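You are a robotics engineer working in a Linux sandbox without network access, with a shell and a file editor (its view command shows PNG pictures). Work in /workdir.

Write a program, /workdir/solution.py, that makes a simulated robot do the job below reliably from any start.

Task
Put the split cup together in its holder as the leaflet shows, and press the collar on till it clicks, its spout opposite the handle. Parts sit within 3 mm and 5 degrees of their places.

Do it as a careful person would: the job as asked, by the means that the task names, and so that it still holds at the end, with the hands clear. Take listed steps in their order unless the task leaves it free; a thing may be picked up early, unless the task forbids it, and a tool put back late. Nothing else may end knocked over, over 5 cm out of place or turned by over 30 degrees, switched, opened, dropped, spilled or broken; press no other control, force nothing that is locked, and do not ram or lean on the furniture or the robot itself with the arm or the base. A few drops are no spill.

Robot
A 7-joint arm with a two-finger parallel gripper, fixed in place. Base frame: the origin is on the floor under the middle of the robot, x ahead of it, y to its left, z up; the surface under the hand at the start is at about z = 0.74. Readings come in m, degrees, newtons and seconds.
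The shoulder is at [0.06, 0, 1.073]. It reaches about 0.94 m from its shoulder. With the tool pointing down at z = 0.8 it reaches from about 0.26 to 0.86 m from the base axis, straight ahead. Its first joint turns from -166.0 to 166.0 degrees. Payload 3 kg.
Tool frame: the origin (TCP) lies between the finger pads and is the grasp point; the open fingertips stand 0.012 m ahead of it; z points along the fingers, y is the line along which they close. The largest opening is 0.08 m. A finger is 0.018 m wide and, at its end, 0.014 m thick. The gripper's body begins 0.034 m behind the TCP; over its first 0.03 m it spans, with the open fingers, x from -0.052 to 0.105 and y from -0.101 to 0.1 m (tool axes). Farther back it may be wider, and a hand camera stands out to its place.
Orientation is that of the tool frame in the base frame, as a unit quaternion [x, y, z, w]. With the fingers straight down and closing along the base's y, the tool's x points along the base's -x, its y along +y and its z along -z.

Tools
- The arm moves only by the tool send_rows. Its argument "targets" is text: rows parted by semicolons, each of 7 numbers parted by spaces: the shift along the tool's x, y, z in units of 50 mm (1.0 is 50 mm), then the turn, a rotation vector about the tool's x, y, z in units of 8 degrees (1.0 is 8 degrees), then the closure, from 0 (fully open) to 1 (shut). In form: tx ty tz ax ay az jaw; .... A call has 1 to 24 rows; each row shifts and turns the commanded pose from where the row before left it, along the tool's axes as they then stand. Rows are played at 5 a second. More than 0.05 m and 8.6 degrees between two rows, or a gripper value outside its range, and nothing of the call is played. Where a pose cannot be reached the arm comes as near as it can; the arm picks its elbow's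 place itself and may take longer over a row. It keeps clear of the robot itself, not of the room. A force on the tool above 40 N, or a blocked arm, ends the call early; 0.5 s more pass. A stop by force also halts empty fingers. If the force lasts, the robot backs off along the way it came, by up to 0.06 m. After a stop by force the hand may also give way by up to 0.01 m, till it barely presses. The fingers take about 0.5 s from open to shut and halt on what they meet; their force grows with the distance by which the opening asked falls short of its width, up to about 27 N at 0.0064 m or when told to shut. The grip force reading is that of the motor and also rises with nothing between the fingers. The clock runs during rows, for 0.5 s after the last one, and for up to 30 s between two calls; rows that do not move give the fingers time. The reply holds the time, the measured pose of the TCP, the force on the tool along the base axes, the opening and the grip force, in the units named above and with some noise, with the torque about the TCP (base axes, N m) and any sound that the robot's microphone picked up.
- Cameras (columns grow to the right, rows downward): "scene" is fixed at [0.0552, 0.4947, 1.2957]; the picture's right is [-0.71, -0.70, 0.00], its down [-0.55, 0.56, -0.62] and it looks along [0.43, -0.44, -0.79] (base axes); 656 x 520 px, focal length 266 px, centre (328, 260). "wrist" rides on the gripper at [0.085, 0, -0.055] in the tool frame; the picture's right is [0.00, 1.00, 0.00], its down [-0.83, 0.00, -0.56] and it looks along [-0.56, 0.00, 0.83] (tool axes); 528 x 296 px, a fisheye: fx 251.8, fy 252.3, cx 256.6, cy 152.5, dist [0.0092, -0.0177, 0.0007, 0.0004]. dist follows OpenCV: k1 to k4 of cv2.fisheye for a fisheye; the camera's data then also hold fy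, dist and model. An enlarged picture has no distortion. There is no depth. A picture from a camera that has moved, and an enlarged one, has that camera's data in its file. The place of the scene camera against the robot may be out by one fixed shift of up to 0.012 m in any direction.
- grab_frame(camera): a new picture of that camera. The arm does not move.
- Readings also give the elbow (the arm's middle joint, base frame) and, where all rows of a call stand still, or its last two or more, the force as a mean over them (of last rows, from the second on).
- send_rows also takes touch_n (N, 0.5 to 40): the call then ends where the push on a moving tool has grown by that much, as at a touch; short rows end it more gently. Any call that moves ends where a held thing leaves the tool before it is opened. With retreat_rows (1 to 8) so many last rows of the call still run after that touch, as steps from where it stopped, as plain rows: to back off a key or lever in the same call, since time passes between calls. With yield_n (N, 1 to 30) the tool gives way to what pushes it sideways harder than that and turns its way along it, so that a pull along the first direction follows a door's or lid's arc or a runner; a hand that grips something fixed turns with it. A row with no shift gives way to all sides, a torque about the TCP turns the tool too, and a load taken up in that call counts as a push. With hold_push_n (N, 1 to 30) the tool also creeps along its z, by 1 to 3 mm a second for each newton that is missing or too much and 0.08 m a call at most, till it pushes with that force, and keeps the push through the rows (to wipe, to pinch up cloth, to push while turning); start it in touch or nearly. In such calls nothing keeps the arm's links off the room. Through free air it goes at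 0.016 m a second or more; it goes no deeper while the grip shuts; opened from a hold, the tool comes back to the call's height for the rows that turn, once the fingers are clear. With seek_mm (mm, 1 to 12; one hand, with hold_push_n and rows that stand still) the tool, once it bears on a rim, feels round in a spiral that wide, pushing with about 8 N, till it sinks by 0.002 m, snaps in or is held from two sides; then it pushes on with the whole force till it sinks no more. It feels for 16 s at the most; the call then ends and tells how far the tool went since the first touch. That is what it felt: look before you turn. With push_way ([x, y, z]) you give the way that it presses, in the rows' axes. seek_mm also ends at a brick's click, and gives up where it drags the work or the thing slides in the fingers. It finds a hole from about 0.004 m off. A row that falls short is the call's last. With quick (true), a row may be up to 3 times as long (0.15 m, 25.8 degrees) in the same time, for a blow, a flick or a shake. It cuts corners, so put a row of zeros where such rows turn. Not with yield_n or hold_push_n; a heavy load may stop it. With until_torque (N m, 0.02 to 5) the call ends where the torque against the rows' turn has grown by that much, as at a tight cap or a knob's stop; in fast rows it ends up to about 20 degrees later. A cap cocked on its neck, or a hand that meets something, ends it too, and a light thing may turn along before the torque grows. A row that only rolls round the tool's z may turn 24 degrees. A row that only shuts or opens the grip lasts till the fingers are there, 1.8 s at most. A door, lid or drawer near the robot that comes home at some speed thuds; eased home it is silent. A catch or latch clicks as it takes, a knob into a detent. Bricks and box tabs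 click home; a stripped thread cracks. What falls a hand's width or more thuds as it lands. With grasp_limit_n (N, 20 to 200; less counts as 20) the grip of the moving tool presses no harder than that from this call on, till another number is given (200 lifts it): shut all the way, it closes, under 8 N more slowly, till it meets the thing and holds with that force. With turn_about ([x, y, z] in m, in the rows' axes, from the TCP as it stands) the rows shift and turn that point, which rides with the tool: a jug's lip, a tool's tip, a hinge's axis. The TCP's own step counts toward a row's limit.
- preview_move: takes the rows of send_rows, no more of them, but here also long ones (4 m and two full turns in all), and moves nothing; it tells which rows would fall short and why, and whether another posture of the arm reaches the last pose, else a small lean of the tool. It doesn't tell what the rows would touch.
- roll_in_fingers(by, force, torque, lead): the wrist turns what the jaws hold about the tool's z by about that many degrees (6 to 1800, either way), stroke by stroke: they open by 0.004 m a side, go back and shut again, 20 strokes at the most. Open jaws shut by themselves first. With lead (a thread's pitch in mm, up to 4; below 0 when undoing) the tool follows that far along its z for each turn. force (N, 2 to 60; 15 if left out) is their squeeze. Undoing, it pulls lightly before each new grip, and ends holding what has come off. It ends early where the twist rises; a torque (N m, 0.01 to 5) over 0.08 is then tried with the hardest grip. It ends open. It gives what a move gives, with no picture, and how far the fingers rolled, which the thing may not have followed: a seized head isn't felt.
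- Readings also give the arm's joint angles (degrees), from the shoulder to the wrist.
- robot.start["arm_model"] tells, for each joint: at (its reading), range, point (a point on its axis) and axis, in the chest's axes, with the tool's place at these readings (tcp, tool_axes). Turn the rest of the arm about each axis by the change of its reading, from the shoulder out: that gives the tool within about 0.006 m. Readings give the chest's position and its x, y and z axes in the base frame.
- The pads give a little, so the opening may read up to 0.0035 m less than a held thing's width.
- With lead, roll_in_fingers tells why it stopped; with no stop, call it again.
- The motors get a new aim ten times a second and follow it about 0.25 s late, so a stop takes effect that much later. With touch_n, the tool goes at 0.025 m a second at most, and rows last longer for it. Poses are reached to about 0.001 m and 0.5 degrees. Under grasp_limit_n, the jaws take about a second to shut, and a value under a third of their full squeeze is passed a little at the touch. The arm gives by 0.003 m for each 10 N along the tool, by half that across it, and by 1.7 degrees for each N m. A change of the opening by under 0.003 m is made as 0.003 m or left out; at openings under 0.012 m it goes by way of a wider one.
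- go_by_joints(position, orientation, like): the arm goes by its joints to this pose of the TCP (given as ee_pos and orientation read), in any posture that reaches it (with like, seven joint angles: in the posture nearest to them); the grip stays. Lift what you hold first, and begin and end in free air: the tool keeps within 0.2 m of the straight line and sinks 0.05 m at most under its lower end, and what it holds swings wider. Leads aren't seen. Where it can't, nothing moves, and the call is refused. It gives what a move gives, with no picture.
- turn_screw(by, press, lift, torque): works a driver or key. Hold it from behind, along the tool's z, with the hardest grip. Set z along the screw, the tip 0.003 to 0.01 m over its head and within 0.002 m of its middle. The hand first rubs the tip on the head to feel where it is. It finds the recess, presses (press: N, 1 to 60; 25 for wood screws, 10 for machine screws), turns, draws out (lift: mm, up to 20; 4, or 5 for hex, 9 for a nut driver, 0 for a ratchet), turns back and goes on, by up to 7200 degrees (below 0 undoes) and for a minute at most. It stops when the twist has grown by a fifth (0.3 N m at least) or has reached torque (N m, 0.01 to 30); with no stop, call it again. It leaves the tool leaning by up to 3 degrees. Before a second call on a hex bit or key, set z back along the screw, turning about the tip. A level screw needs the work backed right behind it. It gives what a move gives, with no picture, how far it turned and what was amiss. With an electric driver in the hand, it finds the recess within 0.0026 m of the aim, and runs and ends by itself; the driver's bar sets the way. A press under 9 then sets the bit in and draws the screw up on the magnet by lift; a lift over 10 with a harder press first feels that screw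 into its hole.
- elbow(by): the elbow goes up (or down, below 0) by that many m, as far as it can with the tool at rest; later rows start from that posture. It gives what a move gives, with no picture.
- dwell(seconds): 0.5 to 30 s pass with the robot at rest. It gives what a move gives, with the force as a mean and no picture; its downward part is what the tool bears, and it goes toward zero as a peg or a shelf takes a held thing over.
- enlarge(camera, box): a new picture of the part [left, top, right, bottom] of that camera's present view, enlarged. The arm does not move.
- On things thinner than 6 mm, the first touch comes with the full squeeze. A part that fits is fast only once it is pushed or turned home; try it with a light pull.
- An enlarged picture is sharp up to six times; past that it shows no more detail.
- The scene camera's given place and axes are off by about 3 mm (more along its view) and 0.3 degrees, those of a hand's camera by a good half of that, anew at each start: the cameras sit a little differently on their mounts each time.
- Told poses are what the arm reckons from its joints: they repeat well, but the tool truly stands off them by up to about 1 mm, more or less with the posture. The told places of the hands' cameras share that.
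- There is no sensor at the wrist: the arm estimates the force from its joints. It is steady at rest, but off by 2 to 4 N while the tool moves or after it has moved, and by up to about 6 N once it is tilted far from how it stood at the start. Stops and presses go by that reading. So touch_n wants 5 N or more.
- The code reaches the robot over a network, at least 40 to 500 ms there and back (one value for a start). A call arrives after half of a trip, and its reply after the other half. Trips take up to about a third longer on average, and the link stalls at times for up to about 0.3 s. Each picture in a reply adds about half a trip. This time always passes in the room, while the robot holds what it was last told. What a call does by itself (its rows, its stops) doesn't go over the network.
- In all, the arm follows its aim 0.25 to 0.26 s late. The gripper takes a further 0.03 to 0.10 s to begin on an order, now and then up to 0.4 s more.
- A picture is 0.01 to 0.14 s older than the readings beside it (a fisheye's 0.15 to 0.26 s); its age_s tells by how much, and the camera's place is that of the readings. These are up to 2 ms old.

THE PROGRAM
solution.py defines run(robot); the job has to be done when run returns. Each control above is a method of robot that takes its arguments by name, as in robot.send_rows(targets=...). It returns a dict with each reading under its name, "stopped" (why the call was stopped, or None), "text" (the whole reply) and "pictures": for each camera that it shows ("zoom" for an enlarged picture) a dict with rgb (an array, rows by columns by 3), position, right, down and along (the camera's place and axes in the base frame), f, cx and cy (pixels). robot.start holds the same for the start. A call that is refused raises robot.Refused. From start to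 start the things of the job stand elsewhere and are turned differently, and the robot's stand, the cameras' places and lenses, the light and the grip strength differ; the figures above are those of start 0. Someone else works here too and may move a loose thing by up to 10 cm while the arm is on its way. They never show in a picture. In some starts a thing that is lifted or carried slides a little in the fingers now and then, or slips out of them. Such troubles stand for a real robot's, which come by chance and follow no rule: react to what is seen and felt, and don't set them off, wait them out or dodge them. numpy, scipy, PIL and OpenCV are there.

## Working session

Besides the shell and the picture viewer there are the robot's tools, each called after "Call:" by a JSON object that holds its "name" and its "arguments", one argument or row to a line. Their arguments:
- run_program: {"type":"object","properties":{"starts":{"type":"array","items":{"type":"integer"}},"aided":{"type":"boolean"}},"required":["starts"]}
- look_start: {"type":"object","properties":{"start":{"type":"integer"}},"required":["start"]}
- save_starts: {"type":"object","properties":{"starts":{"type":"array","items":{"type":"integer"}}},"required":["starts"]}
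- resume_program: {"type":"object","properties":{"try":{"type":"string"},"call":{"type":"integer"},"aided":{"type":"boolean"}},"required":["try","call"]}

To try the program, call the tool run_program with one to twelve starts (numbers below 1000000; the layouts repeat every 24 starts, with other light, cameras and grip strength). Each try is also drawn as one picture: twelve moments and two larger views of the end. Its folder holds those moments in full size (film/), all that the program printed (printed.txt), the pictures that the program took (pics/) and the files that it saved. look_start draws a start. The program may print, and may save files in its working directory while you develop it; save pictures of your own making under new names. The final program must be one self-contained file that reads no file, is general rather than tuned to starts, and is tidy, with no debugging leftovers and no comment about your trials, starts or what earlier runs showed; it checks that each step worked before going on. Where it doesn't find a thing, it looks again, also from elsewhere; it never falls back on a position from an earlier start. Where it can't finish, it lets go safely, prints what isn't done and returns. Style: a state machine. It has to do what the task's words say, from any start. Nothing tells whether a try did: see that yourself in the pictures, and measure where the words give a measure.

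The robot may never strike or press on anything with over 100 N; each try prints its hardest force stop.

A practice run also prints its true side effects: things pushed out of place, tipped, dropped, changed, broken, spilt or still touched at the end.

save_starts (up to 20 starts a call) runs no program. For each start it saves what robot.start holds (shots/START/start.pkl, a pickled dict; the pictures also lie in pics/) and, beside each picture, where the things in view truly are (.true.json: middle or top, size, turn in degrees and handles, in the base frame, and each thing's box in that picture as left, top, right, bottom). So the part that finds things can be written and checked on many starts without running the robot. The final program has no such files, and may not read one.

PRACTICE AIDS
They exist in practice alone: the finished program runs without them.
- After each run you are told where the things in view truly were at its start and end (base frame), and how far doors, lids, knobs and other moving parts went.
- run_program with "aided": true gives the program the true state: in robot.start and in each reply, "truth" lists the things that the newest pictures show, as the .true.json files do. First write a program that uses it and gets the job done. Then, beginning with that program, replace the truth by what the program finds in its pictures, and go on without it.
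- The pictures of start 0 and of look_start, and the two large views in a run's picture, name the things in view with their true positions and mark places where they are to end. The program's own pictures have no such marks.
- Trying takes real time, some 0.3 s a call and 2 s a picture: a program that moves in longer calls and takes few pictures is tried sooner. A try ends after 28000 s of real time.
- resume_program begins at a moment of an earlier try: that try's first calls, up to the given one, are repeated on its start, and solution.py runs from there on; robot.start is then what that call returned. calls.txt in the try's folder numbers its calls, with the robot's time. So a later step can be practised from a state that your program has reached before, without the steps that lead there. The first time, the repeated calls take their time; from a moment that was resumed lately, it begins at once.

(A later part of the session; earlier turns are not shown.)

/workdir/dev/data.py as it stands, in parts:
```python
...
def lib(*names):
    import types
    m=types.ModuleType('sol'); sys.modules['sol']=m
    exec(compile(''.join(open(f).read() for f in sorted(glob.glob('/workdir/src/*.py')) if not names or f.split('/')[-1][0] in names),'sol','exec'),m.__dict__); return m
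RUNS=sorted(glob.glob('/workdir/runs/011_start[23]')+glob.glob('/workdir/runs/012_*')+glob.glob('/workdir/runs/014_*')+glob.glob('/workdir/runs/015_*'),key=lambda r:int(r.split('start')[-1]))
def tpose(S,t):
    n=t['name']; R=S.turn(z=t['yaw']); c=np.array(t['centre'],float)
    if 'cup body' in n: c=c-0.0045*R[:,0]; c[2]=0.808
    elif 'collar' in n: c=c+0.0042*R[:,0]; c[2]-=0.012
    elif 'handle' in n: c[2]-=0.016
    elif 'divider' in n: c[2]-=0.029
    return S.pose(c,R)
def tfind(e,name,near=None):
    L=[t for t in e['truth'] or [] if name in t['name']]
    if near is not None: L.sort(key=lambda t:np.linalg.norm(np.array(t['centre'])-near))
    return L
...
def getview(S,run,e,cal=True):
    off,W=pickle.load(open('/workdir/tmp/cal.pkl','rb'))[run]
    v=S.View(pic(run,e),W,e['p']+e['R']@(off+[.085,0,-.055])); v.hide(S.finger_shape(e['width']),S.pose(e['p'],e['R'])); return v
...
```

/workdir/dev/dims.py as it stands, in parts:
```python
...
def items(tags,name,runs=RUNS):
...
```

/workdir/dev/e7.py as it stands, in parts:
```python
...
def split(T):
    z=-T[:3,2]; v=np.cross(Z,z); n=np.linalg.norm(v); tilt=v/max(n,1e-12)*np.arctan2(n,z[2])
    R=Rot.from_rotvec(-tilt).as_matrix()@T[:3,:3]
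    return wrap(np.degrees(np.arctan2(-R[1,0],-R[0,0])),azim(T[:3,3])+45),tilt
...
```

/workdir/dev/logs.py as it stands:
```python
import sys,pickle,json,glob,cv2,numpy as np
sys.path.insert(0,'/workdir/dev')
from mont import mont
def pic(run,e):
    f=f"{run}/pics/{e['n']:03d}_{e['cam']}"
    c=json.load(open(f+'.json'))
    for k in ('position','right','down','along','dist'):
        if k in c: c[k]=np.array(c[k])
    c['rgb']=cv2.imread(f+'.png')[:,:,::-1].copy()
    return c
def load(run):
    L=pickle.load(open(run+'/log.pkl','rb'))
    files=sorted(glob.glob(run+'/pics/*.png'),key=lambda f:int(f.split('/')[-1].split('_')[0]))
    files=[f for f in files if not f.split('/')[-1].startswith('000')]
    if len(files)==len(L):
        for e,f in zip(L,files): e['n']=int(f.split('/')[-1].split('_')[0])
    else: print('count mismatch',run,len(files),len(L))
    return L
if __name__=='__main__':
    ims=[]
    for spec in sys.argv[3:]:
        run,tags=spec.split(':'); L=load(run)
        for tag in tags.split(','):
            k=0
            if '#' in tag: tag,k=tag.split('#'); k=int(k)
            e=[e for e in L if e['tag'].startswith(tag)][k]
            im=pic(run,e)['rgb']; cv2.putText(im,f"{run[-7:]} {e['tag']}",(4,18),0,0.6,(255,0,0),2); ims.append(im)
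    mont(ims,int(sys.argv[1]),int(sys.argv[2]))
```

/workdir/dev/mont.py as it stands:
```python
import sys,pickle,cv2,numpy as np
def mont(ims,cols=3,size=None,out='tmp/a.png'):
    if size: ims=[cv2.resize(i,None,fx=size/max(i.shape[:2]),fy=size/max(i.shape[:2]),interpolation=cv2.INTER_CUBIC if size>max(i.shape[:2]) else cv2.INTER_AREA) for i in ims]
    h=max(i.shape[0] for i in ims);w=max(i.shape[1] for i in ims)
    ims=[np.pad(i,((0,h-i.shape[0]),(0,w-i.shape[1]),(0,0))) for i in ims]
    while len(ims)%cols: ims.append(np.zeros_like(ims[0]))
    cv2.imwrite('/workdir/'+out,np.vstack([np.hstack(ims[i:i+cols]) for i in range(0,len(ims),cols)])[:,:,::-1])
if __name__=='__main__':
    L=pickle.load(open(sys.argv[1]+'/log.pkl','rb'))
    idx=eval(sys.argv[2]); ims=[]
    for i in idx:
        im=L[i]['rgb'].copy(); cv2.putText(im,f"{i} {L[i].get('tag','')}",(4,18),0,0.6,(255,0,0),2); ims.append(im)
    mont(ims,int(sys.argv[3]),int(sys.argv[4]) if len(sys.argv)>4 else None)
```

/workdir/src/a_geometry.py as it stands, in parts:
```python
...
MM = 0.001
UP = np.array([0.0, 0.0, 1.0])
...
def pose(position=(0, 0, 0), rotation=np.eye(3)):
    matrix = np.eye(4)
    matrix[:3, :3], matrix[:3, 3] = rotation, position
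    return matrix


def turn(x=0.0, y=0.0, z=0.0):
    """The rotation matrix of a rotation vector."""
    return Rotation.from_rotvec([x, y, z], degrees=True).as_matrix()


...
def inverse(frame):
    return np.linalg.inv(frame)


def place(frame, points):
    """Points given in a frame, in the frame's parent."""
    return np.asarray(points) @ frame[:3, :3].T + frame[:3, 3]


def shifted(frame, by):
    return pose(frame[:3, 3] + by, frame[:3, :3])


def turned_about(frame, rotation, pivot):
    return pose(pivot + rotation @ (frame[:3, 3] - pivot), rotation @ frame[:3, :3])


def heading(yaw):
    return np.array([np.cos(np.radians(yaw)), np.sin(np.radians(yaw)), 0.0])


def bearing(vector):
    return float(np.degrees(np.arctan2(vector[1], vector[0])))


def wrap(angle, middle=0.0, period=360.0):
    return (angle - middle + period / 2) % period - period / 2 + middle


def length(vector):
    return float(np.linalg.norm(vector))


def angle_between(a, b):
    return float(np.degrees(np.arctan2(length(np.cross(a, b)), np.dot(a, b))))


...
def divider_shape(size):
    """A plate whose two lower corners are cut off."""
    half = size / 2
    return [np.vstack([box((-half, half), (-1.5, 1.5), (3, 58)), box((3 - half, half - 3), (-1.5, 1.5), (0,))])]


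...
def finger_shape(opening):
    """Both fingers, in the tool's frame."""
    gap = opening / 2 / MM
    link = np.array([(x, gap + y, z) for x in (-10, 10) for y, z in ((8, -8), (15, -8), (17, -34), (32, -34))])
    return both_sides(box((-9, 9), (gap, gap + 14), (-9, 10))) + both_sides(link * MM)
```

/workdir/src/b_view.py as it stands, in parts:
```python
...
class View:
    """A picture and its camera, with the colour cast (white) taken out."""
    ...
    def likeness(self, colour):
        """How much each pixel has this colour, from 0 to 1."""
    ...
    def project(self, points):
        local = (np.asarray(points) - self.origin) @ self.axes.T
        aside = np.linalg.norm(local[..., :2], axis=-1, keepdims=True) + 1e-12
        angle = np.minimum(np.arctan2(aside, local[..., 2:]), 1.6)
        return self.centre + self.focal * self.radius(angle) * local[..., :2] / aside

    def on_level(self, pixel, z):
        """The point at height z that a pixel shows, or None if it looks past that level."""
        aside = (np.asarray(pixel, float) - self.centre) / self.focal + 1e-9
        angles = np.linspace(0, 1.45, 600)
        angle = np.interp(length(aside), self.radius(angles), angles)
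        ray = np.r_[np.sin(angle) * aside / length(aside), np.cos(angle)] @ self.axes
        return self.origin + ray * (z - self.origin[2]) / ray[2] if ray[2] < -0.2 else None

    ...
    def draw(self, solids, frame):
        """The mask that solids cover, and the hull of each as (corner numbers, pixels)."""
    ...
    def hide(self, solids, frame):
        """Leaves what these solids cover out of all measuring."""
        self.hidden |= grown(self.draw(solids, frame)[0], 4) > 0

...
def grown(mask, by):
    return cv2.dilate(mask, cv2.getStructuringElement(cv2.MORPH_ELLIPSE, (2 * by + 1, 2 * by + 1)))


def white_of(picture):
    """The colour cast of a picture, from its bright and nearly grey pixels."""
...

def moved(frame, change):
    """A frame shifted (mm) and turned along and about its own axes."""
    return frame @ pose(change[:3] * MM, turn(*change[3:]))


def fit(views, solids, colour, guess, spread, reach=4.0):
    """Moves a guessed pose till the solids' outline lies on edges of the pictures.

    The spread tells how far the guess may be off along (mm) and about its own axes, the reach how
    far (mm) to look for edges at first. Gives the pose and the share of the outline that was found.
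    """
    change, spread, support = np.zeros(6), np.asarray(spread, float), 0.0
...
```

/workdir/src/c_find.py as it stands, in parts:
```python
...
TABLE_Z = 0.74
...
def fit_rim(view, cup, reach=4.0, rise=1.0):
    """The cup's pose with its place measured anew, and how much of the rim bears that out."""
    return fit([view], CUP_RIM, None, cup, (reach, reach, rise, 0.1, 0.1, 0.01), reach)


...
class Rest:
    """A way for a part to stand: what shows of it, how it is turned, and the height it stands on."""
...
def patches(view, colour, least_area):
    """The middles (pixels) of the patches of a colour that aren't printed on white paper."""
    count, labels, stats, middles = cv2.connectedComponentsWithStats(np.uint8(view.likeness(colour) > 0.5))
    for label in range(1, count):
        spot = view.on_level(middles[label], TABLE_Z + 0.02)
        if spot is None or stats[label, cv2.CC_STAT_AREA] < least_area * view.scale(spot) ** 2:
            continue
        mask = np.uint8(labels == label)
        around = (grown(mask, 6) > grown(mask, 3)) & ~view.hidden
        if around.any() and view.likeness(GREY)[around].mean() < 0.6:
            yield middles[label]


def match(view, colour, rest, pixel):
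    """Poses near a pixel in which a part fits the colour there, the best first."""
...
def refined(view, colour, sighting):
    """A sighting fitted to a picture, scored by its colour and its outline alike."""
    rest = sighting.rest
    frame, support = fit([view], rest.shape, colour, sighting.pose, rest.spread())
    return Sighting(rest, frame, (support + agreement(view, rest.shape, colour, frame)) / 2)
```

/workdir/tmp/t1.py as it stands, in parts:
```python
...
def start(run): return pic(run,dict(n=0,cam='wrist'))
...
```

```bash
cd /workdir && cat > tmp/lay.py <<'E'
import sys; sys.path.insert(0,'dev')
from data import *
import json
S=lib()
t=json.load(open(glob.glob('shots/0/pics/*scene*.true.json')[0]))
print([x for x in (t if isinstance(t,list) else t['things']) if 'leaflet' in x['name']])
for run in RUNS:
    L=load(run); T=[]
    for e in L[:4]: T+=e['truth'] or []
    f=lambda n:[t for t in T if n in t['name']]
    C=tpose(S,f('cup body')[0]); s=run.split('_')[-1]+' cup r%.2f az%.0f yaw%.0f '%(np.hypot(C[0,3]-.06,C[1,3]),S.bearing(C[:3,3]-[.06,0,0]),f('cup body')[0]['yaw'])
    for n in('leaflet','slotted','long div','handle','spout collar'):
        if f(n):
            t=f(n)[0]; p=S.place(S.inverse(C),t['centre']); s+=' %s(%4.0f %4.0f|%4.0f)'%(n[:4],p[0]*1e3,p[1]*1e3,S.wrap(t['yaw']-f('cup body')[0]['yaw']))
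    print(s)
E
python3 tmp/lay.py
```

```text
[{'name': 'split cup leaflet', 'centre': [0.648, 0.547, 0.873], 'size': [0.42, 0.193, 0.265], 'yaw': -39.0, 'tilt': 0, 'foot_top_z': [0.74, 1.005], 'box': [0, 162, 200, 366]}]
start1 cup r0.80 az80 yaw0  leaf(  11  243|  15) slot(-191  -45|  -9) long(-182   18|  -9) hand( 125 -184| 172) spou( 179  -16|-176)
start2 cup r0.75 az36 yaw-45  leaf(  -8  272| -17) slot(-184  -35|  28) long(-213   21|  28) hand(  84 -153|-142) spou( 173    0|-115)
start3 cup r0.65 az40 yaw-45  leaf( -24  240|   4) slot(-195    8|  23) long(-220   67|  23) hand( 125 -187| -77) spou( 178   30| -72)
start4 cup r0.70 az78 yaw0  leaf( -14  268|   9) slot(-180   39|   1) long(-180  103|   1) hand( -98 -170| -70) spou(  22 -151|  -2)
start5 cup r0.59 az81 yaw0  leaf(   4  285|  -9) slot(-152  -95|   0) long(-150  -31|   0) hand(  44 -108| 177) spou( 206    8|  44)
start6 cup r0.75 az36 yaw-45  leaf(   9  275|   0) slot(-183  -81|   7) long(-190  -18|   7) hand( 227 -124| -72) spou( 187    4|-113)
start7 cup r0.56 az33 yaw-45  leaf( -13  279|  -9) slot(-171   44| -35) long(-134   96| -35) hand(  34 -184| -61) spou( 173  -86| 106)
start8 cup r0.74 az83 yaw0  leaf( -24  270|   1) slot(-166   34|  -4) long(-162   98|  -4) hand( 195 -140|-129) spou( 186  -14|  -3)
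start9 cup r0.70 az36 yaw-45  leaf(  25  257|  10) slot(-181   20| -35) long(-144   72| -35) hand( -64 -128| 136) spou( 171 -125|  19)
start10 cup r0.76 az75 yaw0  leaf( -28  218|  12) slot(-162  -92|   3) long(-164  -29|   3) hand( 151 -131| -99) spou( 182  -30|-180)
start11 cup r0.65 az44 yaw-45  leaf(  30  288| -10) slot(-164  -98|  35) long(-201  -45|  35) hand( 157  -92| -38) spou( 182   49|-180)
start12 cup r0.67 az73 yaw0  leaf( -30  271|  13) slot(-136  -19|   2) long(-138   45|   2) hand(  31 -149|  20) spou( 188  -32|  -4)
start13 cup r0.75 az79 yaw0  leaf( -41  259|   5) slot(-178  -56| -35) long(-140   -3| -35) hand( 168 -138|   9) spou( 176  -25|  -2)
start14 cup r0.60 az39 yaw-45  leaf( -13  265|  -5) slot(-166  -18|  10) long(-177   45|  10) hand( -78 -182|  24) spou( 184  -58|-137)
start15 cup r0.70 az36 yaw-45  leaf(  27  252|   3) slot(-181   35|  37) long(-220   86|  37) hand(   2  103|-156) spou( 186 -113|   6)
start16 cup r0.73 az-4 yaw-90  leaf(   8  298|  -3) slot(-186  -22|  -6) long(-180   42|  -6) hand(-167 -184| 142) spou( 172   96| 156)
start17 cup r0.59 az44 yaw-45  leaf(   2  297|   8) slot(-160  -33|  -1) long(-159   30|  -1) hand( -41  112| 141) spou( 161    4| -59)
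start18 cup r0.65 az35 yaw-45  leaf(  41  260|   6) slot(-196  -51|  30) long(-228    5|  30) hand(  46 -178|-170) spou( 183    6| -49)
start19 cup r0.60 az39 yaw-45  leaf( -19  281|   7) slot(-184   32|  11) long(-197   94|  11) hand( 178 -173| -15) spou( 199    9| 122)
start20 cup r0.69 az82 yaw0  leaf(  17  276|  14) slot(-158  -10|   6) long(-164   54|   6) hand(  28 -171|  23) spou( 168    3| 166)
start21 cup r0.59 az44 yaw-45  leaf(  -5  268|  -8) slot(-179   26|   2) long(-181   91|   2) hand( -44 -117| -78) spou( 203   39|-105)
start22 cup r0.60 az39 yaw-45  leaf(  33  277|  14) slot(-138  -80|  24) long(-164  -21|  24) hand(  78 -158|  40) spou( 170  -17| 105)
start23 cup r0.65 az77 yaw0  leaf( -20  297|  -5) slot(-169   44|  29) long(-200  100|  29) hand( 189 -134| -64) spou( 172   60|-161)
```

```bash
cd /workdir && cat > tmp/leaf.py <<'E'
import sys; sys.path.insert(0,'dev')
from data import *
import json
S=lib()
for st,off,top,foot in((7,0,[(204,427),(403,270)],[(380,593),(485,400)]),(12,984,[(1260,343),(1456,186)],[(1381,464),(1511,322)])):
    s=pickle.load(open(f'shots/{st}/start.pkl','rb')); v=S.View(s['pictures']['scene'],np.ones(3))
    t=json.load(open(glob.glob(f'shots/{st}/pics/*scene*.true.json')[0])); t=[x for x in (t if isinstance(t,list) else t['things']) if 'split cup leaflet' in x['name']][0]
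    F=S.inverse(S.pose(t['centre'],S.turn(z=t['yaw'])))
    for px,z in [(p,1.005) for p in top]+[(p,.74) for p in foot]:
        print(st,S.place(F,v.on_level((np.array(px)-[off,0])/1.5,z))*1000)
E
python3 tmp/leaf.py
```

```text
Traceback (most recent call last):
  File "/workdir/tmp/leaf.py", line 7, in <module>
    t=json.load(open(glob.glob(f'shots/{st}/pics/*scene*.true.json')[0])); t=[x for x in (t if isinstance(t,list) else t['things']) if 'split cup leaflet' in x['name']][0]
                                                                             ~~~~~~~~~~~~~~~~~~~~~~~~~~~~~~~~~~~~~~~~~~~~~~~~~~~~~~~~~~~~~~~~~~~~~~~~~~~~~~~~~~~~~~~~~~~^^^
IndexError: list index out of range
```

```bash
cd /workdir && cat > tmp/leaf.py <<'E'
import sys; sys.path.insert(0,'dev')
from data import *
import json
S=lib()
for st,off,top,foot in((7,0,[(204,427),(403,270)],[(380,593),(485,400)]),(12,984,[(1260,343),(1456,186)],[(1381,464),(1511,322)])):
    s=pickle.load(open(f'shots/{st}/start.pkl','rb')); v=S.View(s['pictures']['scene'],np.ones(3))
    L=load([r for r in RUNS if r.endswith('start%d'%st)][0]); T=[]
    for e in L[:4]: T+=e['truth'] or []
    t=[x for x in T if 'split cup leaflet' in x['name']][0]; print(t)
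    F=S.inverse(S.pose(t['centre'],S.turn(z=t['yaw'])))
    for px,z in [(p,1.005) for p in top]+[(p,.74) for p in foot]:
        q=v.on_level((np.array(px)-[off,0])/1.5,z)
        print(st,q is not None and S.place(F,q)*1000)
E
python3 tmp/leaf.py
```

```text
{'name': 'split cup leaflet', 'centre': [0.713, 0.512, 0.873], 'size': [0.42, 0.193, 0.265], 'yaw': -54.0, 'tilt': 0, 'foot_top_z': [0.74, 1.005]}
7 [-201.76   61.47  132.  ]
7 [227.28  60.15 132.  ]
7 [-201.74  -92.8  -133.  ]
7 [ 223.03  -96.28 -133.  ]
{'name': 'split cup leaflet', 'centre': [0.225, 0.908, 0.873], 'size': [0.42, 0.193, 0.265], 'yaw': 13.0, 'tilt': 0, 'foot_top_z': [0.74, 1.005]}
12 [-211.72   64.44  132.  ]
12 [213.86  62.87 132.  ]
12 [-213.31  -91.34 -133.  ]
12 [ 206.94  -90.36 -133.  ]
```

```bash
cd /workdir && python3 - <<'E'
import pickle,numpy as np
for st in range(0,24,4):
    s=pickle.load(open(f'shots/{st}/start.pkl','rb')); m=s['arm_model']
    if st==0: print(s.keys(),m)
    print(st,s['chest position'],s['ee_pos'],s['orientation'])
E
grep -h -E "settle|JAM|sank|OFF|STOP" runs/015*/out.txt | cut -c1-150 | head -50; grep -h JAM runs/01[1-5]*/out.txt
```

```text
dict_keys(['stopped', 'text', 'time', 'ee_pos', 'orientation', 'contact_force', 'torque', 'width', 'grip_force', 'joint angles', 'elbow', 'chest position', 'chest axes', 'pictures', 'arm_model']) {'at': [53.82, -6.12, 0.26, 128.21, 0.05, 57.93, 54.12], 'range': [[-164.0, 164.0], [-99.0, 99.0], [-164.0, 164.0], [6.0, 174.0], [-164.0, 164.0], [-33.0, 179.0], [-209.0, 119.0]], 'point': [[0.06, 0.0, 0.0], [0.06, 0.0, 0.0], [0.0401, -0.0272, 0.3142], [0.0882, 0.0393, 0.323], [0.3048, 0.3382, 0.1889], [0.3048, 0.3382, 0.1889], [0.3565, 0.4094, 0.0818]], 'axis': [[0.0, 0.0, 1.0], [-0.8072, 0.5903, 0.0], [-0.0629, -0.086, 0.9943],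 [-0.8099, 0.5866, -0.0005], [0.4972, 0.6859, -0.5313], [-0.8096, 0.587, 0.0003], [-0.0004, -0.0002, -1.0]], 'slides': [False, False, False, False, False, False, False], 'tcp': [0.3564, 0.4094, -0.0182], 'tool_axes': [[-1.0, 0.0012, 0.0004], [0.0012, 1.0, -0.0002], [-0.0004, -0.0002, -1.0]]}
0 [0.0001, 0.0, 1.0729] [0.3563, 0.4094, 1.0548] [0.001, 1.0, 0.0, 0.0]
4 [-0.0, -0.0002, 1.0731] [-0.0223, 0.5006, 1.0593] [0.0, 1.0, -0.002, -0.001]
8 [0.0, 0.0, 1.0731] [0.355, 0.3305, 1.0608] [0.0, 1.0, 0.0, 0.0]
12 [-0.0, -0.0001, 1.0729] [0.1263, 0.3729, 1.0014] [0.002, 1.0, -0.002, -0.001]
16 [0.0, -0.0001, 1.073] [0.412, 0.2963, 1.0918] [0.0, 1.0, 0.0, 0.0]
20 [-0.0001, 0.0001, 1.073] [0.3129, 0.4454, 1.0301] [0.0, 1.0, 0.0, 0.0]
    settle [[-0.0, 0.77], [-0.0, 0.57], [0.2, -0.73]] rot [-0.15 -0.06 -0.13]
    settle [[-0.03, 0.89], [-0.63, -0.21], [0.87, 0.09]] rot [ 0.06 -0.15 -0.28]
    settle [[0.64, 0.75], [-0.16, -0.35], [-0.16, -0.25]] rot [ 0.15  0.06 -0.13]
    settle [[0.11, -0.35], [-0.89, 0.45], [0.67, 0.16]] rot [ 0.04  0.11 -0.03]
    settle [[0.44, -0.17], [0.64, 0.23], [-0.06, -0.07]] rot [ 0.04  0.11 -0.03]
    settle [[-0.47, 0.64], [-0.27, -0.96], [0.43, -0.16]] rot [ 0.    0.   -0.28]
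    sank 29.7 [0.7, -0.4, 0.6]
    settle [[0.3, 0.48], [-0.35, -0.43], [0.2, 0.48]] rot [0.   0.   0.19]
    sank 7.2 [0.0, -1.1, 1.3]
    settle [[0.58, 0.6], [-0.72, -0.1], [-0.62, -0.1]] rot [ 0.11 -0.04 -0.03]
    settle [[0.2, 0.19], [0.2, 0.19], [-0.6, -0.21]] rot [ 0.04  0.11 -0.03]
    settle [[-0.28, -0.47], [-0.08, 0.53], [0.42, -0.27]] rot [-0.26 -0.02  0.23]
    settle [[-0.07, 0.27], [-0.02, 0.15]] rot [-0.04 -0.11  0.08]
    settle [[0.14, 0.76], [-0.46, 0.16], [-0.46, 0.16]] rot [-0.06  0.15  0.23]
    settle [[-0.34, -0.65], [0.56, 0.35], [-0.04, -0.05]] rot [ 0.11 -0.04 -0.03]
    sank 30.0 [0.4, -0.9, -0.2]
    settle [[0.3, 0.17], [0.31, 0.22], [0.31, 0.22]] rot [0.   0.   0.04]
    sank 7.1 [0.4, -0.9, 3.4]
    settle [[0.42, 0.55], [-0.48, 0.25], [0.82, -0.35]] rot [ 0.11 -0.04 -0.13]
    settle [[0.84, -0.03], [-0.06, -0.53], [-0.56, 0.77]] rot [ 0.11 -0.04  0.08]
    settle [[0.42, 0.46], [-0.48, 0.06], [-0.48, 0.16]] rot [-0.19 -0.17 -0.03]
    settle [[0.69, 0.35], [-0.21, -0.25], [-0.21, -0.25]] rot [-0.04 -0.11 -0.03]
    settle [[-0.36, -0.6], [0.24, -0.0], [-0.26, -0.2]] rot [ 0.06 -0.15  0.08]
    settle [[-0.15, -0.13], [-0.15, -0.13], [-0.15, -0.13]] rot [ 0.    0.   -0.18]
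    sank 30.1 [0.3, 0.8, 2.9]
    settle [[0.21, 0.49], [-0.59, 0.19], [0.81, -0.51]] rot [ 0.11 -0.01 -0.29]
    sank 7.4 [-0.5, 0.1, 1.7]
    settle [[0.38, 0.3], [-0.73, 0.01], [0.38, 0.2]] rot [ 0.11  0.34 -0.11]
    settle [[0.09, -0.09]] rot [ 0.23  0.11 -0.11]
    settle [[0.5, 0.2], [-0.6, -0.9], [0.0, 0.7]] rot [ 0.11 -0.   -0.23]
    settle [[-0.27, 0.2], [-0.47, 0.2], [0.53, 0.2]] rot [-0.   -0.34 -0.23]
    settle [[0.6, -0.1], [0.8, 0.1], [-0.1, -0.2]] rot [ 0.    0.   -0.34]
    settle [[-0.38, 0.22], [-0.48, 0.32], [-0.48, 0.02]] rot [0.34 0.23 0.  ]
    sank -0.2 [1.4, -1.8, -0.8]
    settle [[-0.58, -0.11], [0.62, 0.09], [-0.78, -0.21]] rot [-0.01 -0.11 -0.44]
    sank 6.4 [0.3, -3.1, 0.6]
    settle [[0.23, 0.47], [-0.13, -0.34], [-0.27, -0.43]] rot [ 0.    0.   -0.03]
    settle [[-0.03, 0.3], [-0.2, 0.35], [-0.2, 0.35]] rot [-0.17  0.19 -0.03]
    settle [[0.65, -0.49], [-0.65, 0.21], [-0.55, 0.21]] rot [ 0.    0.   -0.28]
    settle [[0.86, -0.43], [-0.04, 0.27], [-0.04, 0.27]] rot [ 0.04  0.11 -0.13]
    settle [[-0.46, 0.16], [0.44, -0.04], [-0.56, 0.36]] rot [-0.06  0.15 -0.03]
    settle [[-0.56, 0.04], [0.57, -0.34], [-0.63, -0.04]] rot [-0.04 -0.11 -0.28]
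    sank 30.2 [2.7, -1.6, 2.5]
    settle [[0.29, 0.0], [0.26, 0.05], [0.26, 0.05]] rot [-0.26  0.02 -0.08]
    sank 7.6 [1.9, 0.0, 1.1]
    settle [[-0.51, -0.09], [-0.41, -0.09], [0.19, 0.71]] rot [-0.09 -0.21 -0.03]
STOP 57.0 stopped in row 4: the held thing left the tool; the commanded pose is now the measured one
    settle [[-0.23, -0.44], [0.17, -0.04]] rot [ 0.04  0.11 -0.03]
    settle [[0.33, 0.0], [0.42, -0.13], [-0.18, -0.13]] rot [ 0.26  0.02 -0.03]
    settle [[-0.48, 0.62], [0.32, -0.18], [-0.28, -0.98]] rot [ 0.06 -0.15 -0.03]
JAM short divider 14.6 7.249999999999999
```

```bash
cd /workdir && grep -E "SLID|LOST|MOVED|STOP" runs/01[1-5]*/out.txt | sed 's/runs\/01._//; s/out.txt//' | cut -c1-190; grep -rh "heard" runs/015_start23/calls.txt | head -2 | cut -c1-300; tail -3 runs/015_start23/calls.txt | cut -c1-300; grep -h HEARD runs/01[1-5]*/out.txt | cut -d' ' -f2 | sort | uniq -c
```

```text
start1/:SLID lift long divider [-1.2  0.2 16. ] tilt 3 h 63 w 0.002 t 28.2
start1/:SLID grip handle [ 0.7 -2.1  0. ] tilt 1 h 32 w 0.0133 t 145.9
start1/:SLID above handle [-2.   0.6  0.4] tilt 4 h 34 w 0.0133 t 157.1
start1/:MOVED collar [0.383, 0.771, 0.752] -176.0 [0.387, 0.77, 0.752] -175.0
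start1/:SLID grip collar [1.3 3.4 0.1] tilt 0 h 24 w 0.0031 t 182.8
start1/:SLID lift collar [-0.8  0.2  8.1] tilt 2 h 30 w 0.0027 t 186.2
start1/:STOP 190.7 stopped in row 18: the held thing left the tool; the commanded pose is now the measured one
start1/:LOST collar at [0.2805 0.7901 0.8788] w 0.0 [([0.249, 0.845, 0.787], -68.0, 45, [0.718, 0.857])]
start5/:SLID grip collar [-29.1 -76.4   0. ] tilt 0 h 24 w 0.0 t 164.3
start5/:SLID lift collar [ -0.3   0.3 114.7] tilt 0 h 24 w 0.0 t 167.2
start5/:SLID above collar [  84.1 -124.3   -0.5] tilt 0 h 24 w 0.0 t 170.1
start6/:SLID above collar [-1.4  0.6  1.3] tilt 0 h 25 w 0.003 t 164.4
start7/:SLID grip collar [ 0.4 -2.  -0. ] tilt 0 h 24 w 0.0031 t 173.7
start8/:MOVED medium divider [-0.017, 0.707, 0.775] -4.0 [-0.015, 0.717, 0.775] -4.0
start8/:MOVED medium divider [-0.012, 0.771, 0.775] -4.0 [-0.011, 0.782, 0.775] -4.0
start8/:MOVED short divider [-0.009, 0.803, 0.775] -4.0 [-0.008, 0.816, 0.775] -4.0
start8/:MOVED short divider [-0.014, 0.739, 0.775] -4.0 [-0.013, 0.758, 0.775] -4.0
start10/:SLID lift short divider [-0.2 -0.6 11.3] tilt 1 h 58 w 0.002 t 95.8
start13/:SLID grip handle [49.1 41.2  0.3] tilt 0 h 32 w 0.0 t 131.7
start13/:SLID lift handle [  0.4  -0.6 109.8] tilt 0 h 32 w 0.0 t 134.6
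start13/:SLID above handle [ 97.9 129.9  -0.9] tilt 0 h 32 w 0.0 t 136.9
start15/:SLID lift long divider [-0.4  0.1 17.9] tilt 0 h 58 w 0.0017 t 23.7
start15/:SLID lift short divider [ 0.2 -0.  10.2] tilt 0 h 58 w 0.0023 t 80.6
start15/:SLID above short divider [-0.1  0.6  4.7] tilt 0 h 58 w 0.0021 t 82.9
start15/:STOP 158.6 stopped in row 4: the held thing left the tool; the commanded pose is now the measured one
start15/:LOST collar at [0.6337 0.1778 0.795 ] w 0.0 [([0.68, 0.2, 0.752], -39.0, 0, [0.74, 0.764])]
start16/:SLID grip collar [ 0.1 -0.1 -2. ] tilt 2 h 30 w 0.0035 t 193.8
start22/:SLID lift medium divider [ 0.9 -0.1 15.8] tilt 1 h 58 w 0.0018 t 54.9
start22/:STOP 57.0 stopped in row 4: the held thing left the tool; the commanded pose is now the measured one
start22/:LOST medium divider at [0.4488 0.3729 0.8845] w 0.0 [([0.437, 0.347, 0.756], -78.0, 75, [0.739, 0.773])]
start22/:SLID lift medium divider [ 0.4  0.1 15.4] tilt 1 h 58 w 0.0023 t 75.7
start22/:SLID lift collar [ 0.3 -0.3  5.2] tilt 1 h 28 w 0.0032 t 197.3
start23/:SLID above collar [-1.9 -0.7 -0. ] tilt 0 h 26 w 0.0034 t 180.5
162 201.5 s send_rows
163 202.9 s send_rows
164 203.1 s enlarge
     18 snap
```

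```bash
cd /workdir && cat > src/d_arm.py <<'E'


# ---------------------------------------------------------------- the arm

SHOULDER = np.array([0.06, 0.0, 1.073])
CAMERA_MOUNT = np.array([0.085, 0.0, -0.055])
FINGERS_DOWN = np.diag([-1.0, 1.0, -1.0])
EASY_YAWS = (-97, 178)
FULL_OPENING = 0.08
FINGERTIP = 0.012


def azimuth(point):
    return bearing(point - SHOULDER)


def downward(position, yaw):
    """The tool with its fingers straight down and its camera looking along a yaw."""
    return pose(position, turn(z=yaw) @ FINGERS_DOWN)


def yaw_and_tilt(tool):
    """The tool's yaw, counted within the wrist's range, and its tilt as a rotation vector."""
    back = -tool[:3, 2]
    axis = np.cross(UP, back)
    tilt = axis / max(length(axis), 1e-9) * angle_between(UP, back)
    return wrap(bearing(-turn(*-tilt) @ tool[:3, 0]), azimuth(tool[:3, 3]) + 45), tilt


def awkwardness(tool):
    """By how much the tool's yaw lies outside the range that the wrist takes with ease."""
    yaw = yaw_and_tilt(tool)[0] - azimuth(tool[:3, 3])
    return abs(yaw - np.clip(yaw, *EASY_YAWS))


def spare_reach(tool):
    """How far the wrist stays short of the stretched arm's length."""
    flange = tool[:3, 3] - 0.2104 * tool[:3, 2] - SHOULDER
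    along = flange @ tool[:3, 2]
    return 0.7193 - np.hypot(along, length(flange - along * tool[:3, 2]) - 0.088)


def within_reach(tool, pivot=None, stroke=0.0):
    """The tool, leaned outward about a pivot just so far that the arm reaches it and a stroke beyond."""
    pivot = tool[:3, 3] if pivot is None else pivot
    for lean in np.arange(0, 40, 0.25):
        leaned = turned_about(tool, turn(*heading(azimuth(pivot) - 90) * lean), pivot)
        if spare_reach(advanced(leaned, stroke)) > 0.004:
            break
    return leaned


def advanced(tool, by):
    return shifted(tool, by * tool[:3, 2])


def at_height(tool, z):
    return shifted(tool, (z - tool[2, 3]) * UP)


class Mishap(Exception):
    """A move ended early: the arm was blocked, or what it held left the fingers."""


class Arm:
    """Moves the tool to poses of the base frame, and takes pictures with the wrist camera."""

    def __init__(self, robot):
        self.robot = robot
        self.read(robot.start)
        self.aim, self.opening, self.mount = self.tool, FULL_OPENING, CAMERA_MOUNT
        self.white = white_of(robot.start["pictures"]["wrist"])
        self.first_view, self.first_tool = View(robot.start["pictures"]["wrist"], self.white), self.tool

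    def read(self, reply):
        self.tool = pose(reply["ee_pos"], Rotation.from_quat(reply["orientation"]).as_matrix())
        self.width, self.heard = reply["width"], str(reply.get("heard", ""))

    def play(self, poses, touch=None):
        """Plays a row for each pose. Tells whether a touch of the given force ended them."""
        guard = {"touch_n": touch} if touch else {}
        for first in range(0, len(poses), 24):
            batch = [self.aim, *poses[first:first + 24]]
            steps = [change_between(before, after) for before, after in zip(batch, batch[1:])]
            rows = [[*step[:3] / 50, *step[3:] / 8, 1 - self.opening / FULL_OPENING] for step in steps]
            reply = self.robot.send_rows(targets="; ".join(" ".join(f"{x:.5f}" for x in row) for row in rows), **guard)
            self.read(reply)
            self.aim = self.tool if reply["stopped"] else batch[-1]
            if reply["stopped"] and "as much as was asked" in reply["stopped"]:
                return True
            if reply["stopped"]:
                raise Mishap(reply["stopped"])
        return False

    def go(self, target, step=0.03, touch=None, pressing=False):
        """Moves straight to a pose and stands still. Tells whether a touch ended the move."""
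        start, target = self.aim, within_reach(target)
        ends = np.array([np.r_[tool[:3, 3], np.hstack(yaw_and_tilt(tool))] for tool in (start, target)])
        way = ends[1] - ends[0]
        count = int(max(length(way[:3]) / step, (abs(way[3]) + length(way[4:])) / 7)) + 1
        path = [turned_about(downward(row[:3], row[3]), turn(*row[4:]), row[:3])
                for row in np.linspace(*ends, count + 1)[1:]]
        touched = self.play([*path, target], touch)
        if not touched and not pressing:
            # Rows are steps from the last aim, so what is known of that aim is kept true to the readings.
            miss = change_between(self.aim, self.tool)
            self.aim = moved(self.aim, miss * (0.4 if length(miss[:3]) < 1.5 else 1))
        return touched

    def rise(self, z):
        if self.aim[2, 3] < z - 0.005:
            self.go(at_height(self.aim, z))

    def travel(self, target):
        """Goes to a pose by way of a height at which the hand is clear of the work."""
        self.rise(min(target[2, 3], RIM_Z + 0.08))
        self.go(target)

    def set_opening(self, opening):
        self.opening = opening
        self.play([self.aim] * 2)

    def picture(self, points=None):
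        """The wrist camera's whole picture, or the enlarged part of it that holds the points."""
        if points is None:
            return self.robot.grab_frame(camera="wrist")["pictures"]["wrist"]
        pixels = self.first_view.project(place(self.first_tool @ inverse(self.tool), points))
        size = np.array(self.first_view.size[::-1])
        low = np.clip(pixels.min(0), 0, size - 40)
        high = np.clip(pixels.max(0), low + 40, size)
        return self.robot.enlarge(camera="wrist", box=[int(x) for x in (*low, *high)])["pictures"]["zoom"]

    def look(self, points=None):
        view = View(self.picture(points), self.white, place(self.tool, self.mount))
        view.hide(finger_shape(self.width), self.tool)
        return view
E
python3 - <<'E'
import re
p='/workdir/src/a_geometry.py'; s=open(p).read()
s=s.replace('''def heading(yaw):''','''def moved(frame, change):
    """A frame shifted (mm) and turned along and about its own axes."""
    return frame @ pose(change[:3] * MM, turn(*change[3:]))


def change_between(before, after):
    step = inverse(before) @ after
    return np.r_[step[:3, 3] / MM, Rotation.from_matrix(step[:3, :3]).as_rotvec(degrees=True)]


def heading(yaw):''')
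open(p,'w').write(s)
p='/workdir/src/b_view.py'; s=open(p).read()
s=s.replace('''def moved(frame, change):
    """A frame shifted (mm) and turned along and about its own axes."""
    return frame @ pose(change[:3] * MM, turn(*change[3:]))


''','')
open(p,'w').write(s)
E
python3 dev/logs.py 4 400 "runs/015_start20:done long,done medium#1,done short#1,done handle,highcup handle,highcup collar,done collar,end"
```

```text
(no output)
```

View /workdir/tmp/a.png

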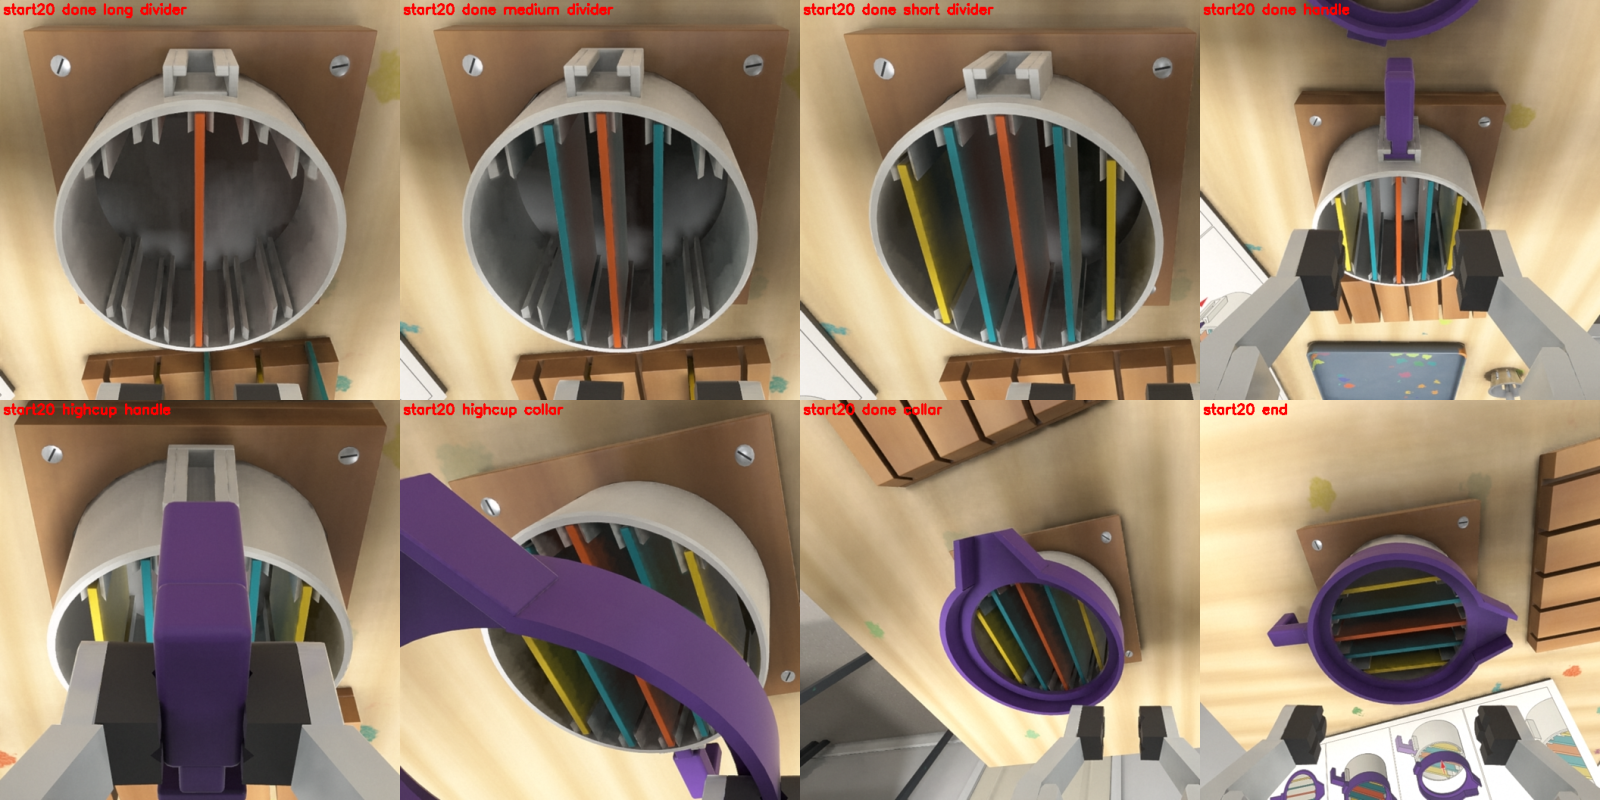

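```bash
cd /workdir && python3 - <<'E'
p='/workdir/src/c_find.py'; s=open(p).read()
s=s.replace('''    count, labels, stats, middles = cv2.connectedComponentsWithStats(np.uint8(view.likeness(colour) > 0.5))
''','''    coloured = np.uint8((view.likeness(colour) > 0.5) & ~view.hidden)
    count, labels, stats, middles = cv2.connectedComponentsWithStats(coloured)
''')
open(p,'w').write(s)
E
cat > src/e_parts.py <<'E'


# ---------------------------------------------------------------- the parts

MISSING, PROUD, SEATED = "missing", "proud", "seated"


class Part:
    """A part of the cup. Its seat is a pose in the cup's frame; grips are tool poses in its own frame."""
    name: str
    colour: tuple
    shape: list
    rests: list
    least_area: float       # of its patch in a picture
    seat: np.ndarray
    grips: list             # with what speaks against each
    thickness: float        # where it is gripped
    opening: float          # of the fingers around it
    height: float
    least_overlap: float    # with the fingers, for it to be carried on
    mouth: np.ndarray       # the point of it that enters first
    travel: float           # from entering to its seat
    least_depth: float      # before it may be let go
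    play: float             # with which it enters
    grip_spread: tuple      # of its pose: as it is gripped,
    held_spread: tuple      # as it is carried,
    slid_spread: tuple      # and after sliding in the fingers

    def sight(self, view, expected=None):
        """The best sighting of the part in a picture, or None; of two alike, the one near where it is expected."""
        def merit(sighting):
            return sighting.score - (0 if expected is None else 2 * min(length(sighting.middle - expected), 0.06))

        def best_from(seeds):
            rough = [s for seed in seeds for rest in self.rests for s in match(view, self.colour, rest, seed)[:3]]
            return [refined(view, self.colour, s) for s in sorted(rough, key=merit)[-6:] if s.score > 0.2]

        found = best_from(patches(view, self.colour, self.least_area))
        again = [max(found, key=merit).middle] if found else []
        found += best_from(view.project(point) for point in again + ([] if expected is None else [expected]))
        return max(found, key=merit, default=None)

    def deepest(self, hold):
        """How far the part is led in while it is held."""
        return self.travel + 2 * MM

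    def overlap(self, hold):
        """How far the fingers reach down the part."""
        return self.height - place(inverse(hold), (0, 0, FINGERTIP))[2]

    def seating(self, view, cup):
        """Whether the part is missing from the cup, stands proud of its seat or is seated."""
        raise NotImplementedError


class Divider(Part):
    thickness, opening, height, least_overlap = 3 * MM, 12 * MM, 58 * MM, 8 * MM
    mouth, travel, least_depth, play = np.zeros(3), 58 * MM, 8 * MM, 0.6 * MM
    least_area = 1.2e-4
    grips = [(downward((0, 0, 40 * MM), 180), 0), (downward((0, 0, 48 * MM), 180), 1)]
    grip_spread, held_spread, slid_spread = (2, 1, .05, 2, .1, 1), (.05, .5, .5, .5, .05, .5), (.05, 1, 5, 1, .05, 1)

    def __init__(self, kind, colour, size, slot):
        self.name, self.colour, self.shape = f"{kind} divider", colour, divider_shape(size)
        self.seat = pose((0, slot * 17 * MM, -58 * MM))
        self.top = box((-size / 2, size / 2), (-1.5, 1.5), (58,))
        above_block = [box((-size / 2, size / 2), (-1.5, 1.5), (16, 58))]
        self.rests = [Rest("upright", above_block, np.eye(3), TABLE_Z + 22 * MM, 180)]

    def deepest(self, hold):
        return self.height - self.overlap(hold) - 2 * MM

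    def seating(self, view, cup):
        seat, colour = cup @ self.seat, view.likeness(self.colour)
        if colour[view.draw([self.top], seat)[0] > 0].mean() < 0.4:
            return MISSING
        above = view.draw([self.top], shifted(seat, 4 * MM * UP))[0] > grown(view.draw(self.shape, seat)[0], 4)
        return PROUD if above.any() and colour[above].mean() > 0.35 else SEATED


class Handle(Part):
    name, colour, shape, least_area = "handle", PURPLE, HANDLE_SHAPE, 3e-4
    rests = [Rest("upright", shape, np.eye(3), TABLE_Z)]
    seat = pose((77.15 * MM, 0, -41.5 * MM))
    thickness, opening, height, least_overlap = 13.6 * MM, 32 * MM, 32 * MM, 7 * MM
    mouth, travel, least_depth, play = np.array([-21.25 * MM, 0, 0]), 33 * MM, 8 * MM, 0.3 * MM
    grips = [(downward((1 * MM, 0, z * MM), yaw), (z - 20) / 10 + (180 - yaw) / 500)
             for z in (20, 28, 36) for yaw in (180, 0)]
    grip_spread, held_spread, slid_spread = (2, .5, .05, 1, .1, 1), (.1, .3, .2, .3, .1, .3), (.5, .5, 5, 1, 1, 1)

    def seating(self, view, cup):
        seat = cup @ self.seat
        trials = [fit([view], self.shape[2:], self.colour, shifted(seat, rise * MM * UP), (.3, .3, 5, .5, .5, 1), 2)
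                  for rise in (0, 10, 20)]
        found, support = max(trials, key=lambda trial: trial[1])
        return MISSING if support < 0.5 else PROUD if found[2, 3] - seat[2, 3] > 3 * MM else SEATED


class Collar(Part):
    name, colour, shape, least_area = "collar", PURPLE, COLLAR_SHAPE, 1e-3
    rests = [Rest("upright", shape, np.eye(3), TABLE_Z)]
    seat = pose((0, 0, -7.5 * MM))
    thickness, opening, height, least_overlap = 3 * MM, 16 * MM, 23.7 * MM, 7.5 * MM
    mouth, travel, least_depth, play = np.zeros(3), 7.5 * MM, 4 * MM, 0.4 * MM
    grips = [(downward((55.25 * heading(angle) + 24 * UP) * MM, angle + side), 0)
             for angle in range(-140, 141, 10) for side in (90, -90)]
    grip_spread, held_spread, slid_spread = (2, 2, .5, 2, 2, 2), (1, 1, 1, 1.5, 1.5, 1.5), (2, 2, 5, 3, 3, 2)

    def seating(self, view, cup):
        seat = cup @ self.seat
        found, support = fit([view], self.shape, self.colour, seat, (1, 1, 2, 2, 2, 3))
        miss = change_between(seat, found)
        return SEATED if support > 0.6 and length(miss[:3]) < 3 and length(miss[3:]) < 4 else MISSING


def parts_in_order():
    """The parts in the order of the leaflet."""
    return [Divider("long", RED, 99, 0), Divider("medium", TEAL, 92, 1), Divider("medium", TEAL, 92, -1),
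            Divider("short", YELLOW, 69, 2), Divider("short", YELLOW, 69, -2), Handle(), Collar()]
E
cat > tmp/t10.py <<'E'
import sys; sys.path.insert(0,'dev')
from data import *
import time
S=lib(); P=S.parts_in_order(); K={'long':P[0],'medium':P[1],'short':P[3],'handle':P[5],'collar':P[6]}
def show(name,e,sg):
    if sg is None: return 'None'
    t=tfind(e,name,sg.middle)
    if not t: return '?%.2f'%sg.score
    F=tpose(S,t[0]); return '%.2f/%.1f/%.0f'%(sg.score,np.hypot(*(sg.pose[:2,3]-F[:2,3]))*1000,S.wrap(S.bearing(sg.pose[:3,0])-t[0]['yaw'],0,sg.rest.period))
for run in RUNS[int(sys.argv[1])::3]:
    L=load(run); e=[e for e in L if e['tag']=='survey'][-1]; t0=time.time(); out=[]
    for n,p in K.items(): out.append(show(n,e,p.sight(getview(S,run,e))))
    out.append('%.0fs |'%(time.time()-t0)); t0=time.time()
    for n,p in K.items():
        e=[e for e in L if e['tag'].startswith('hover '+n) and e['cam']=='zoom'][0]; t=tfind(e,n,e['p'])
        if t: out.append(show(n,e,p.sight(getview(S,run,e),np.array(t[0]['centre'])+[.004,.003,0])))
    out.append('%.0fs |'%(time.time()-t0))
    C=tpose(S,tfind([e for e in L if e['tag']=='cup'][0],'cup body')[0])
    for e in L:
        if e['tag'].startswith('done') or e['tag']=='end':
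            v=getview(S,run,e); C2,s=S.fit_rim(v,C)
            if s>.6: C=C2
            out.append(''.join(p.seating(v,C)[0] for p in P))
    print(run[-2:],*out)
E
python3 tmp/t10.py 0 & python3 tmp/t10.py 1; wait
```

```text
t2 0.57/1.4/-4 0.93/0.8/-1 0.90/1.2/-2 0.91/2.3/0 0.85/1.4/-0 1s | 0.81/1.6/-1 0.89/1.6/-1 0.85/4.3/-1 0.98/0.5/0 0.94/0.7/-0 4s | smmmmmm ssmmmmm sssmmmm ssssmmm sssssmm ssssssm sssssss sssssss
t5 0.85/4.0/-1 0.88/1.7/-1 0.87/2.2/-0 0.84/1.0/0 0.83/0.6/-4 1s | 0.78/0.6/-0 0.88/1.0/-0 0.87/1.2/-0 0.96/1.0/1 0.97/0.5/0 4s | smmmmmm ssmmmmm sssmmmm ssssmmm sssssmm ssssssm sssmsmm ssssssm
t8 0.58/4.6/-2 0.91/2.6/-0 0.86/0.7/-1 0.84/1.8/-0 0.88/1.1/3 1s | 0.74/1.0/-0 0.55/3.1/-0 0.50/2.5/0 0.95/1.1/0 0.96/0.6/0 4s | smmmmmm ssmmmmm sssmmmm ssssmmm sssssmm sssmssm sssssss sssssss
11 0.66/2.3/-1 0.94/0.4/0 0.92/1.8/1 0.85/0.5/0 0.88/0.2/-0 1s | 0.86/0.3/1 0.88/0.6/1 0.86/1.2/0 0.99/0.8/-0 0.98/0.2/0 4s | smmmmmm ssmmmmm sssmmmm ssssmmm sssssmm sssmssm sssssms sssssss
14 0.62/3.8/-0 0.95/1.8/1 0.88/3.8/0 0.87/1.4/-0 0.91/1.7/1 1s | 0.57/24.4/1 0.89/1.2/1 0.77/0.7/1 0.98/0.4/0 0.94/0.7/0 4s | smmmmmm ssmmmmm sssmmmm ssssmmm sssssmm ssssssm sssssss sssssss
17 0.70/4.3/-1 0.91/2.8/-0 0.86/0.4/-1 0.62/1.0/-1 0.88/1.3/1 1s | 0.79/1.1/0 0.82/0.7/-0 0.84/1.6/-0 0.95/0.3/0 0.95/0.7/1 4s | smmmmmm ssmmmmm sssmmmm ssssmmm sssssmm ssssssm sssssss sssssss
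20 0.57/3.7/-2 0.90/0.7/1 0.81/0.2/-1 0.90/0.6/-0 0.88/1.3/-1 1s | 0.59/29.6/0 0.88/1.6/0 0.85/0.4/0 0.98/1.3/-1 0.98/0.5/-0 3s | smmmmmm ssmmmmm sssmmmm ssssmmm sssssmm ssssssm sssssms sssssss
23 0.56/2.0/-1 0.93/1.0/1 0.64/1.5/-0 0.80/1.2/-0 0.86/1.2/-0 1s | 0.84/1.0/-0 0.86/1.6/-0 0.86/0.7/0 0.98/0.7/-0 0.96/0.5/0 4s | smmmmmm ssmmmmm sssmmmm ssssmmm sssssmm ssssmsm sssssss sssssss
t1 0.82/2.9/-2 0.87/1.6/0 0.80/0.6/-1 0.88/1.1/0 0.87/2.5/-0 1s | 0.77/2.1/0 0.87/2.6/0 0.86/3.7/0 0.98/0.3/0 0.94/1.5/-0 4s | smmmmmm ssmmmmm sssmmmm ssssmmm sssssmm ssssmmm sssssmm
t4 0.54/4.2/-2 0.92/1.5/-0 0.83/2.3/-1 0.88/1.9/-0 0.89/0.8/0 1s | 0.71/1.8/-0 0.85/1.8/-0 0.83/4.7/-0 0.96/1.6/-0 0.95/1.1/-0 4s | smmmmmm ssmmmmm sssmmmm ssssmmm sssssmm ssssspm sssssms sssssss
t7 0.85/4.0/-1 0.81/0.3/-0 0.74/1.6/0 0.89/1.5/-1 0.87/1.3/1 1s | 0.79/0.3/0 0.88/1.1/0 0.85/0.9/0 0.99/0.7/-0 0.92/1.0/-0 4s | smmmmmm ssmmmmm sssmmmm ssssmmm sssssmm ssssssm sssssss sssssss
10 0.87/2.9/-2 0.91/1.8/-0 0.87/1.1/-1 0.83/0.6/-1 0.86/0.3/-1 1s | 0.77/1.5/-0 0.83/1.4/-0 0.84/1.1/-0 0.78/0.6/0 0.94/0.6/-0 4s | smmmmmm ssmmmmm sssmmmm ssssmmm sssssmm ssssssm sssssss sssssss
13 0.88/4.7/-1 0.64/24.1/-1 0.78/3.5/1 0.86/1.3/-178 0.89/0.8/2 1s | 0.82/1.1/0 0.70/0.3/0 0.90/1.3/1 0.98/1.3/1 0.96/0.3/0 4s | smmmmmm ssmmmmm sssmmmm ssssmmm sssssmm sssssmm sssssms sssssms
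16 0.66/3.0/-2 0.86/0.3/-1 0.81/2.5/-2 0.78/0.9/0 0.85/1.6/-1 1s | 0.79/0.4/-0 0.74/0.5/-1 0.83/0.5/-0 0.99/0.4/-0 0.96/0.3/-0 4s | smmmmmm ssmmmmm sssmmmm ssssmmm sssssmm ssssssm sssssms sssssss
19 0.54/0.4/-0 0.93/0.9/1 0.65/6.8/2 0.86/1.0/0 0.86/0.6/-3 1s | 0.76/0.7/0 0.87/0.9/0 0.85/0.4/1 0.99/0.5/0 0.95/0.6/1 5s | smmmmmm ssmmmmm sssmmmm ssssmmm sssssmm ssssssm sssssms sssssss
22 0.64/3.0/-2 0.89/1.5/-0 0.91/1.8/-0 0.89/1.2/-1 0.85/2.5/-2 1s | 0.80/0.8/0 0.87/1.5/0 0.83/0.5/-0 0.98/0.5/-1 0.96/0.6/-0 5s | smmmmmm smsmmmm smssmmm smsssmm smssssm smsssms smsssss
```

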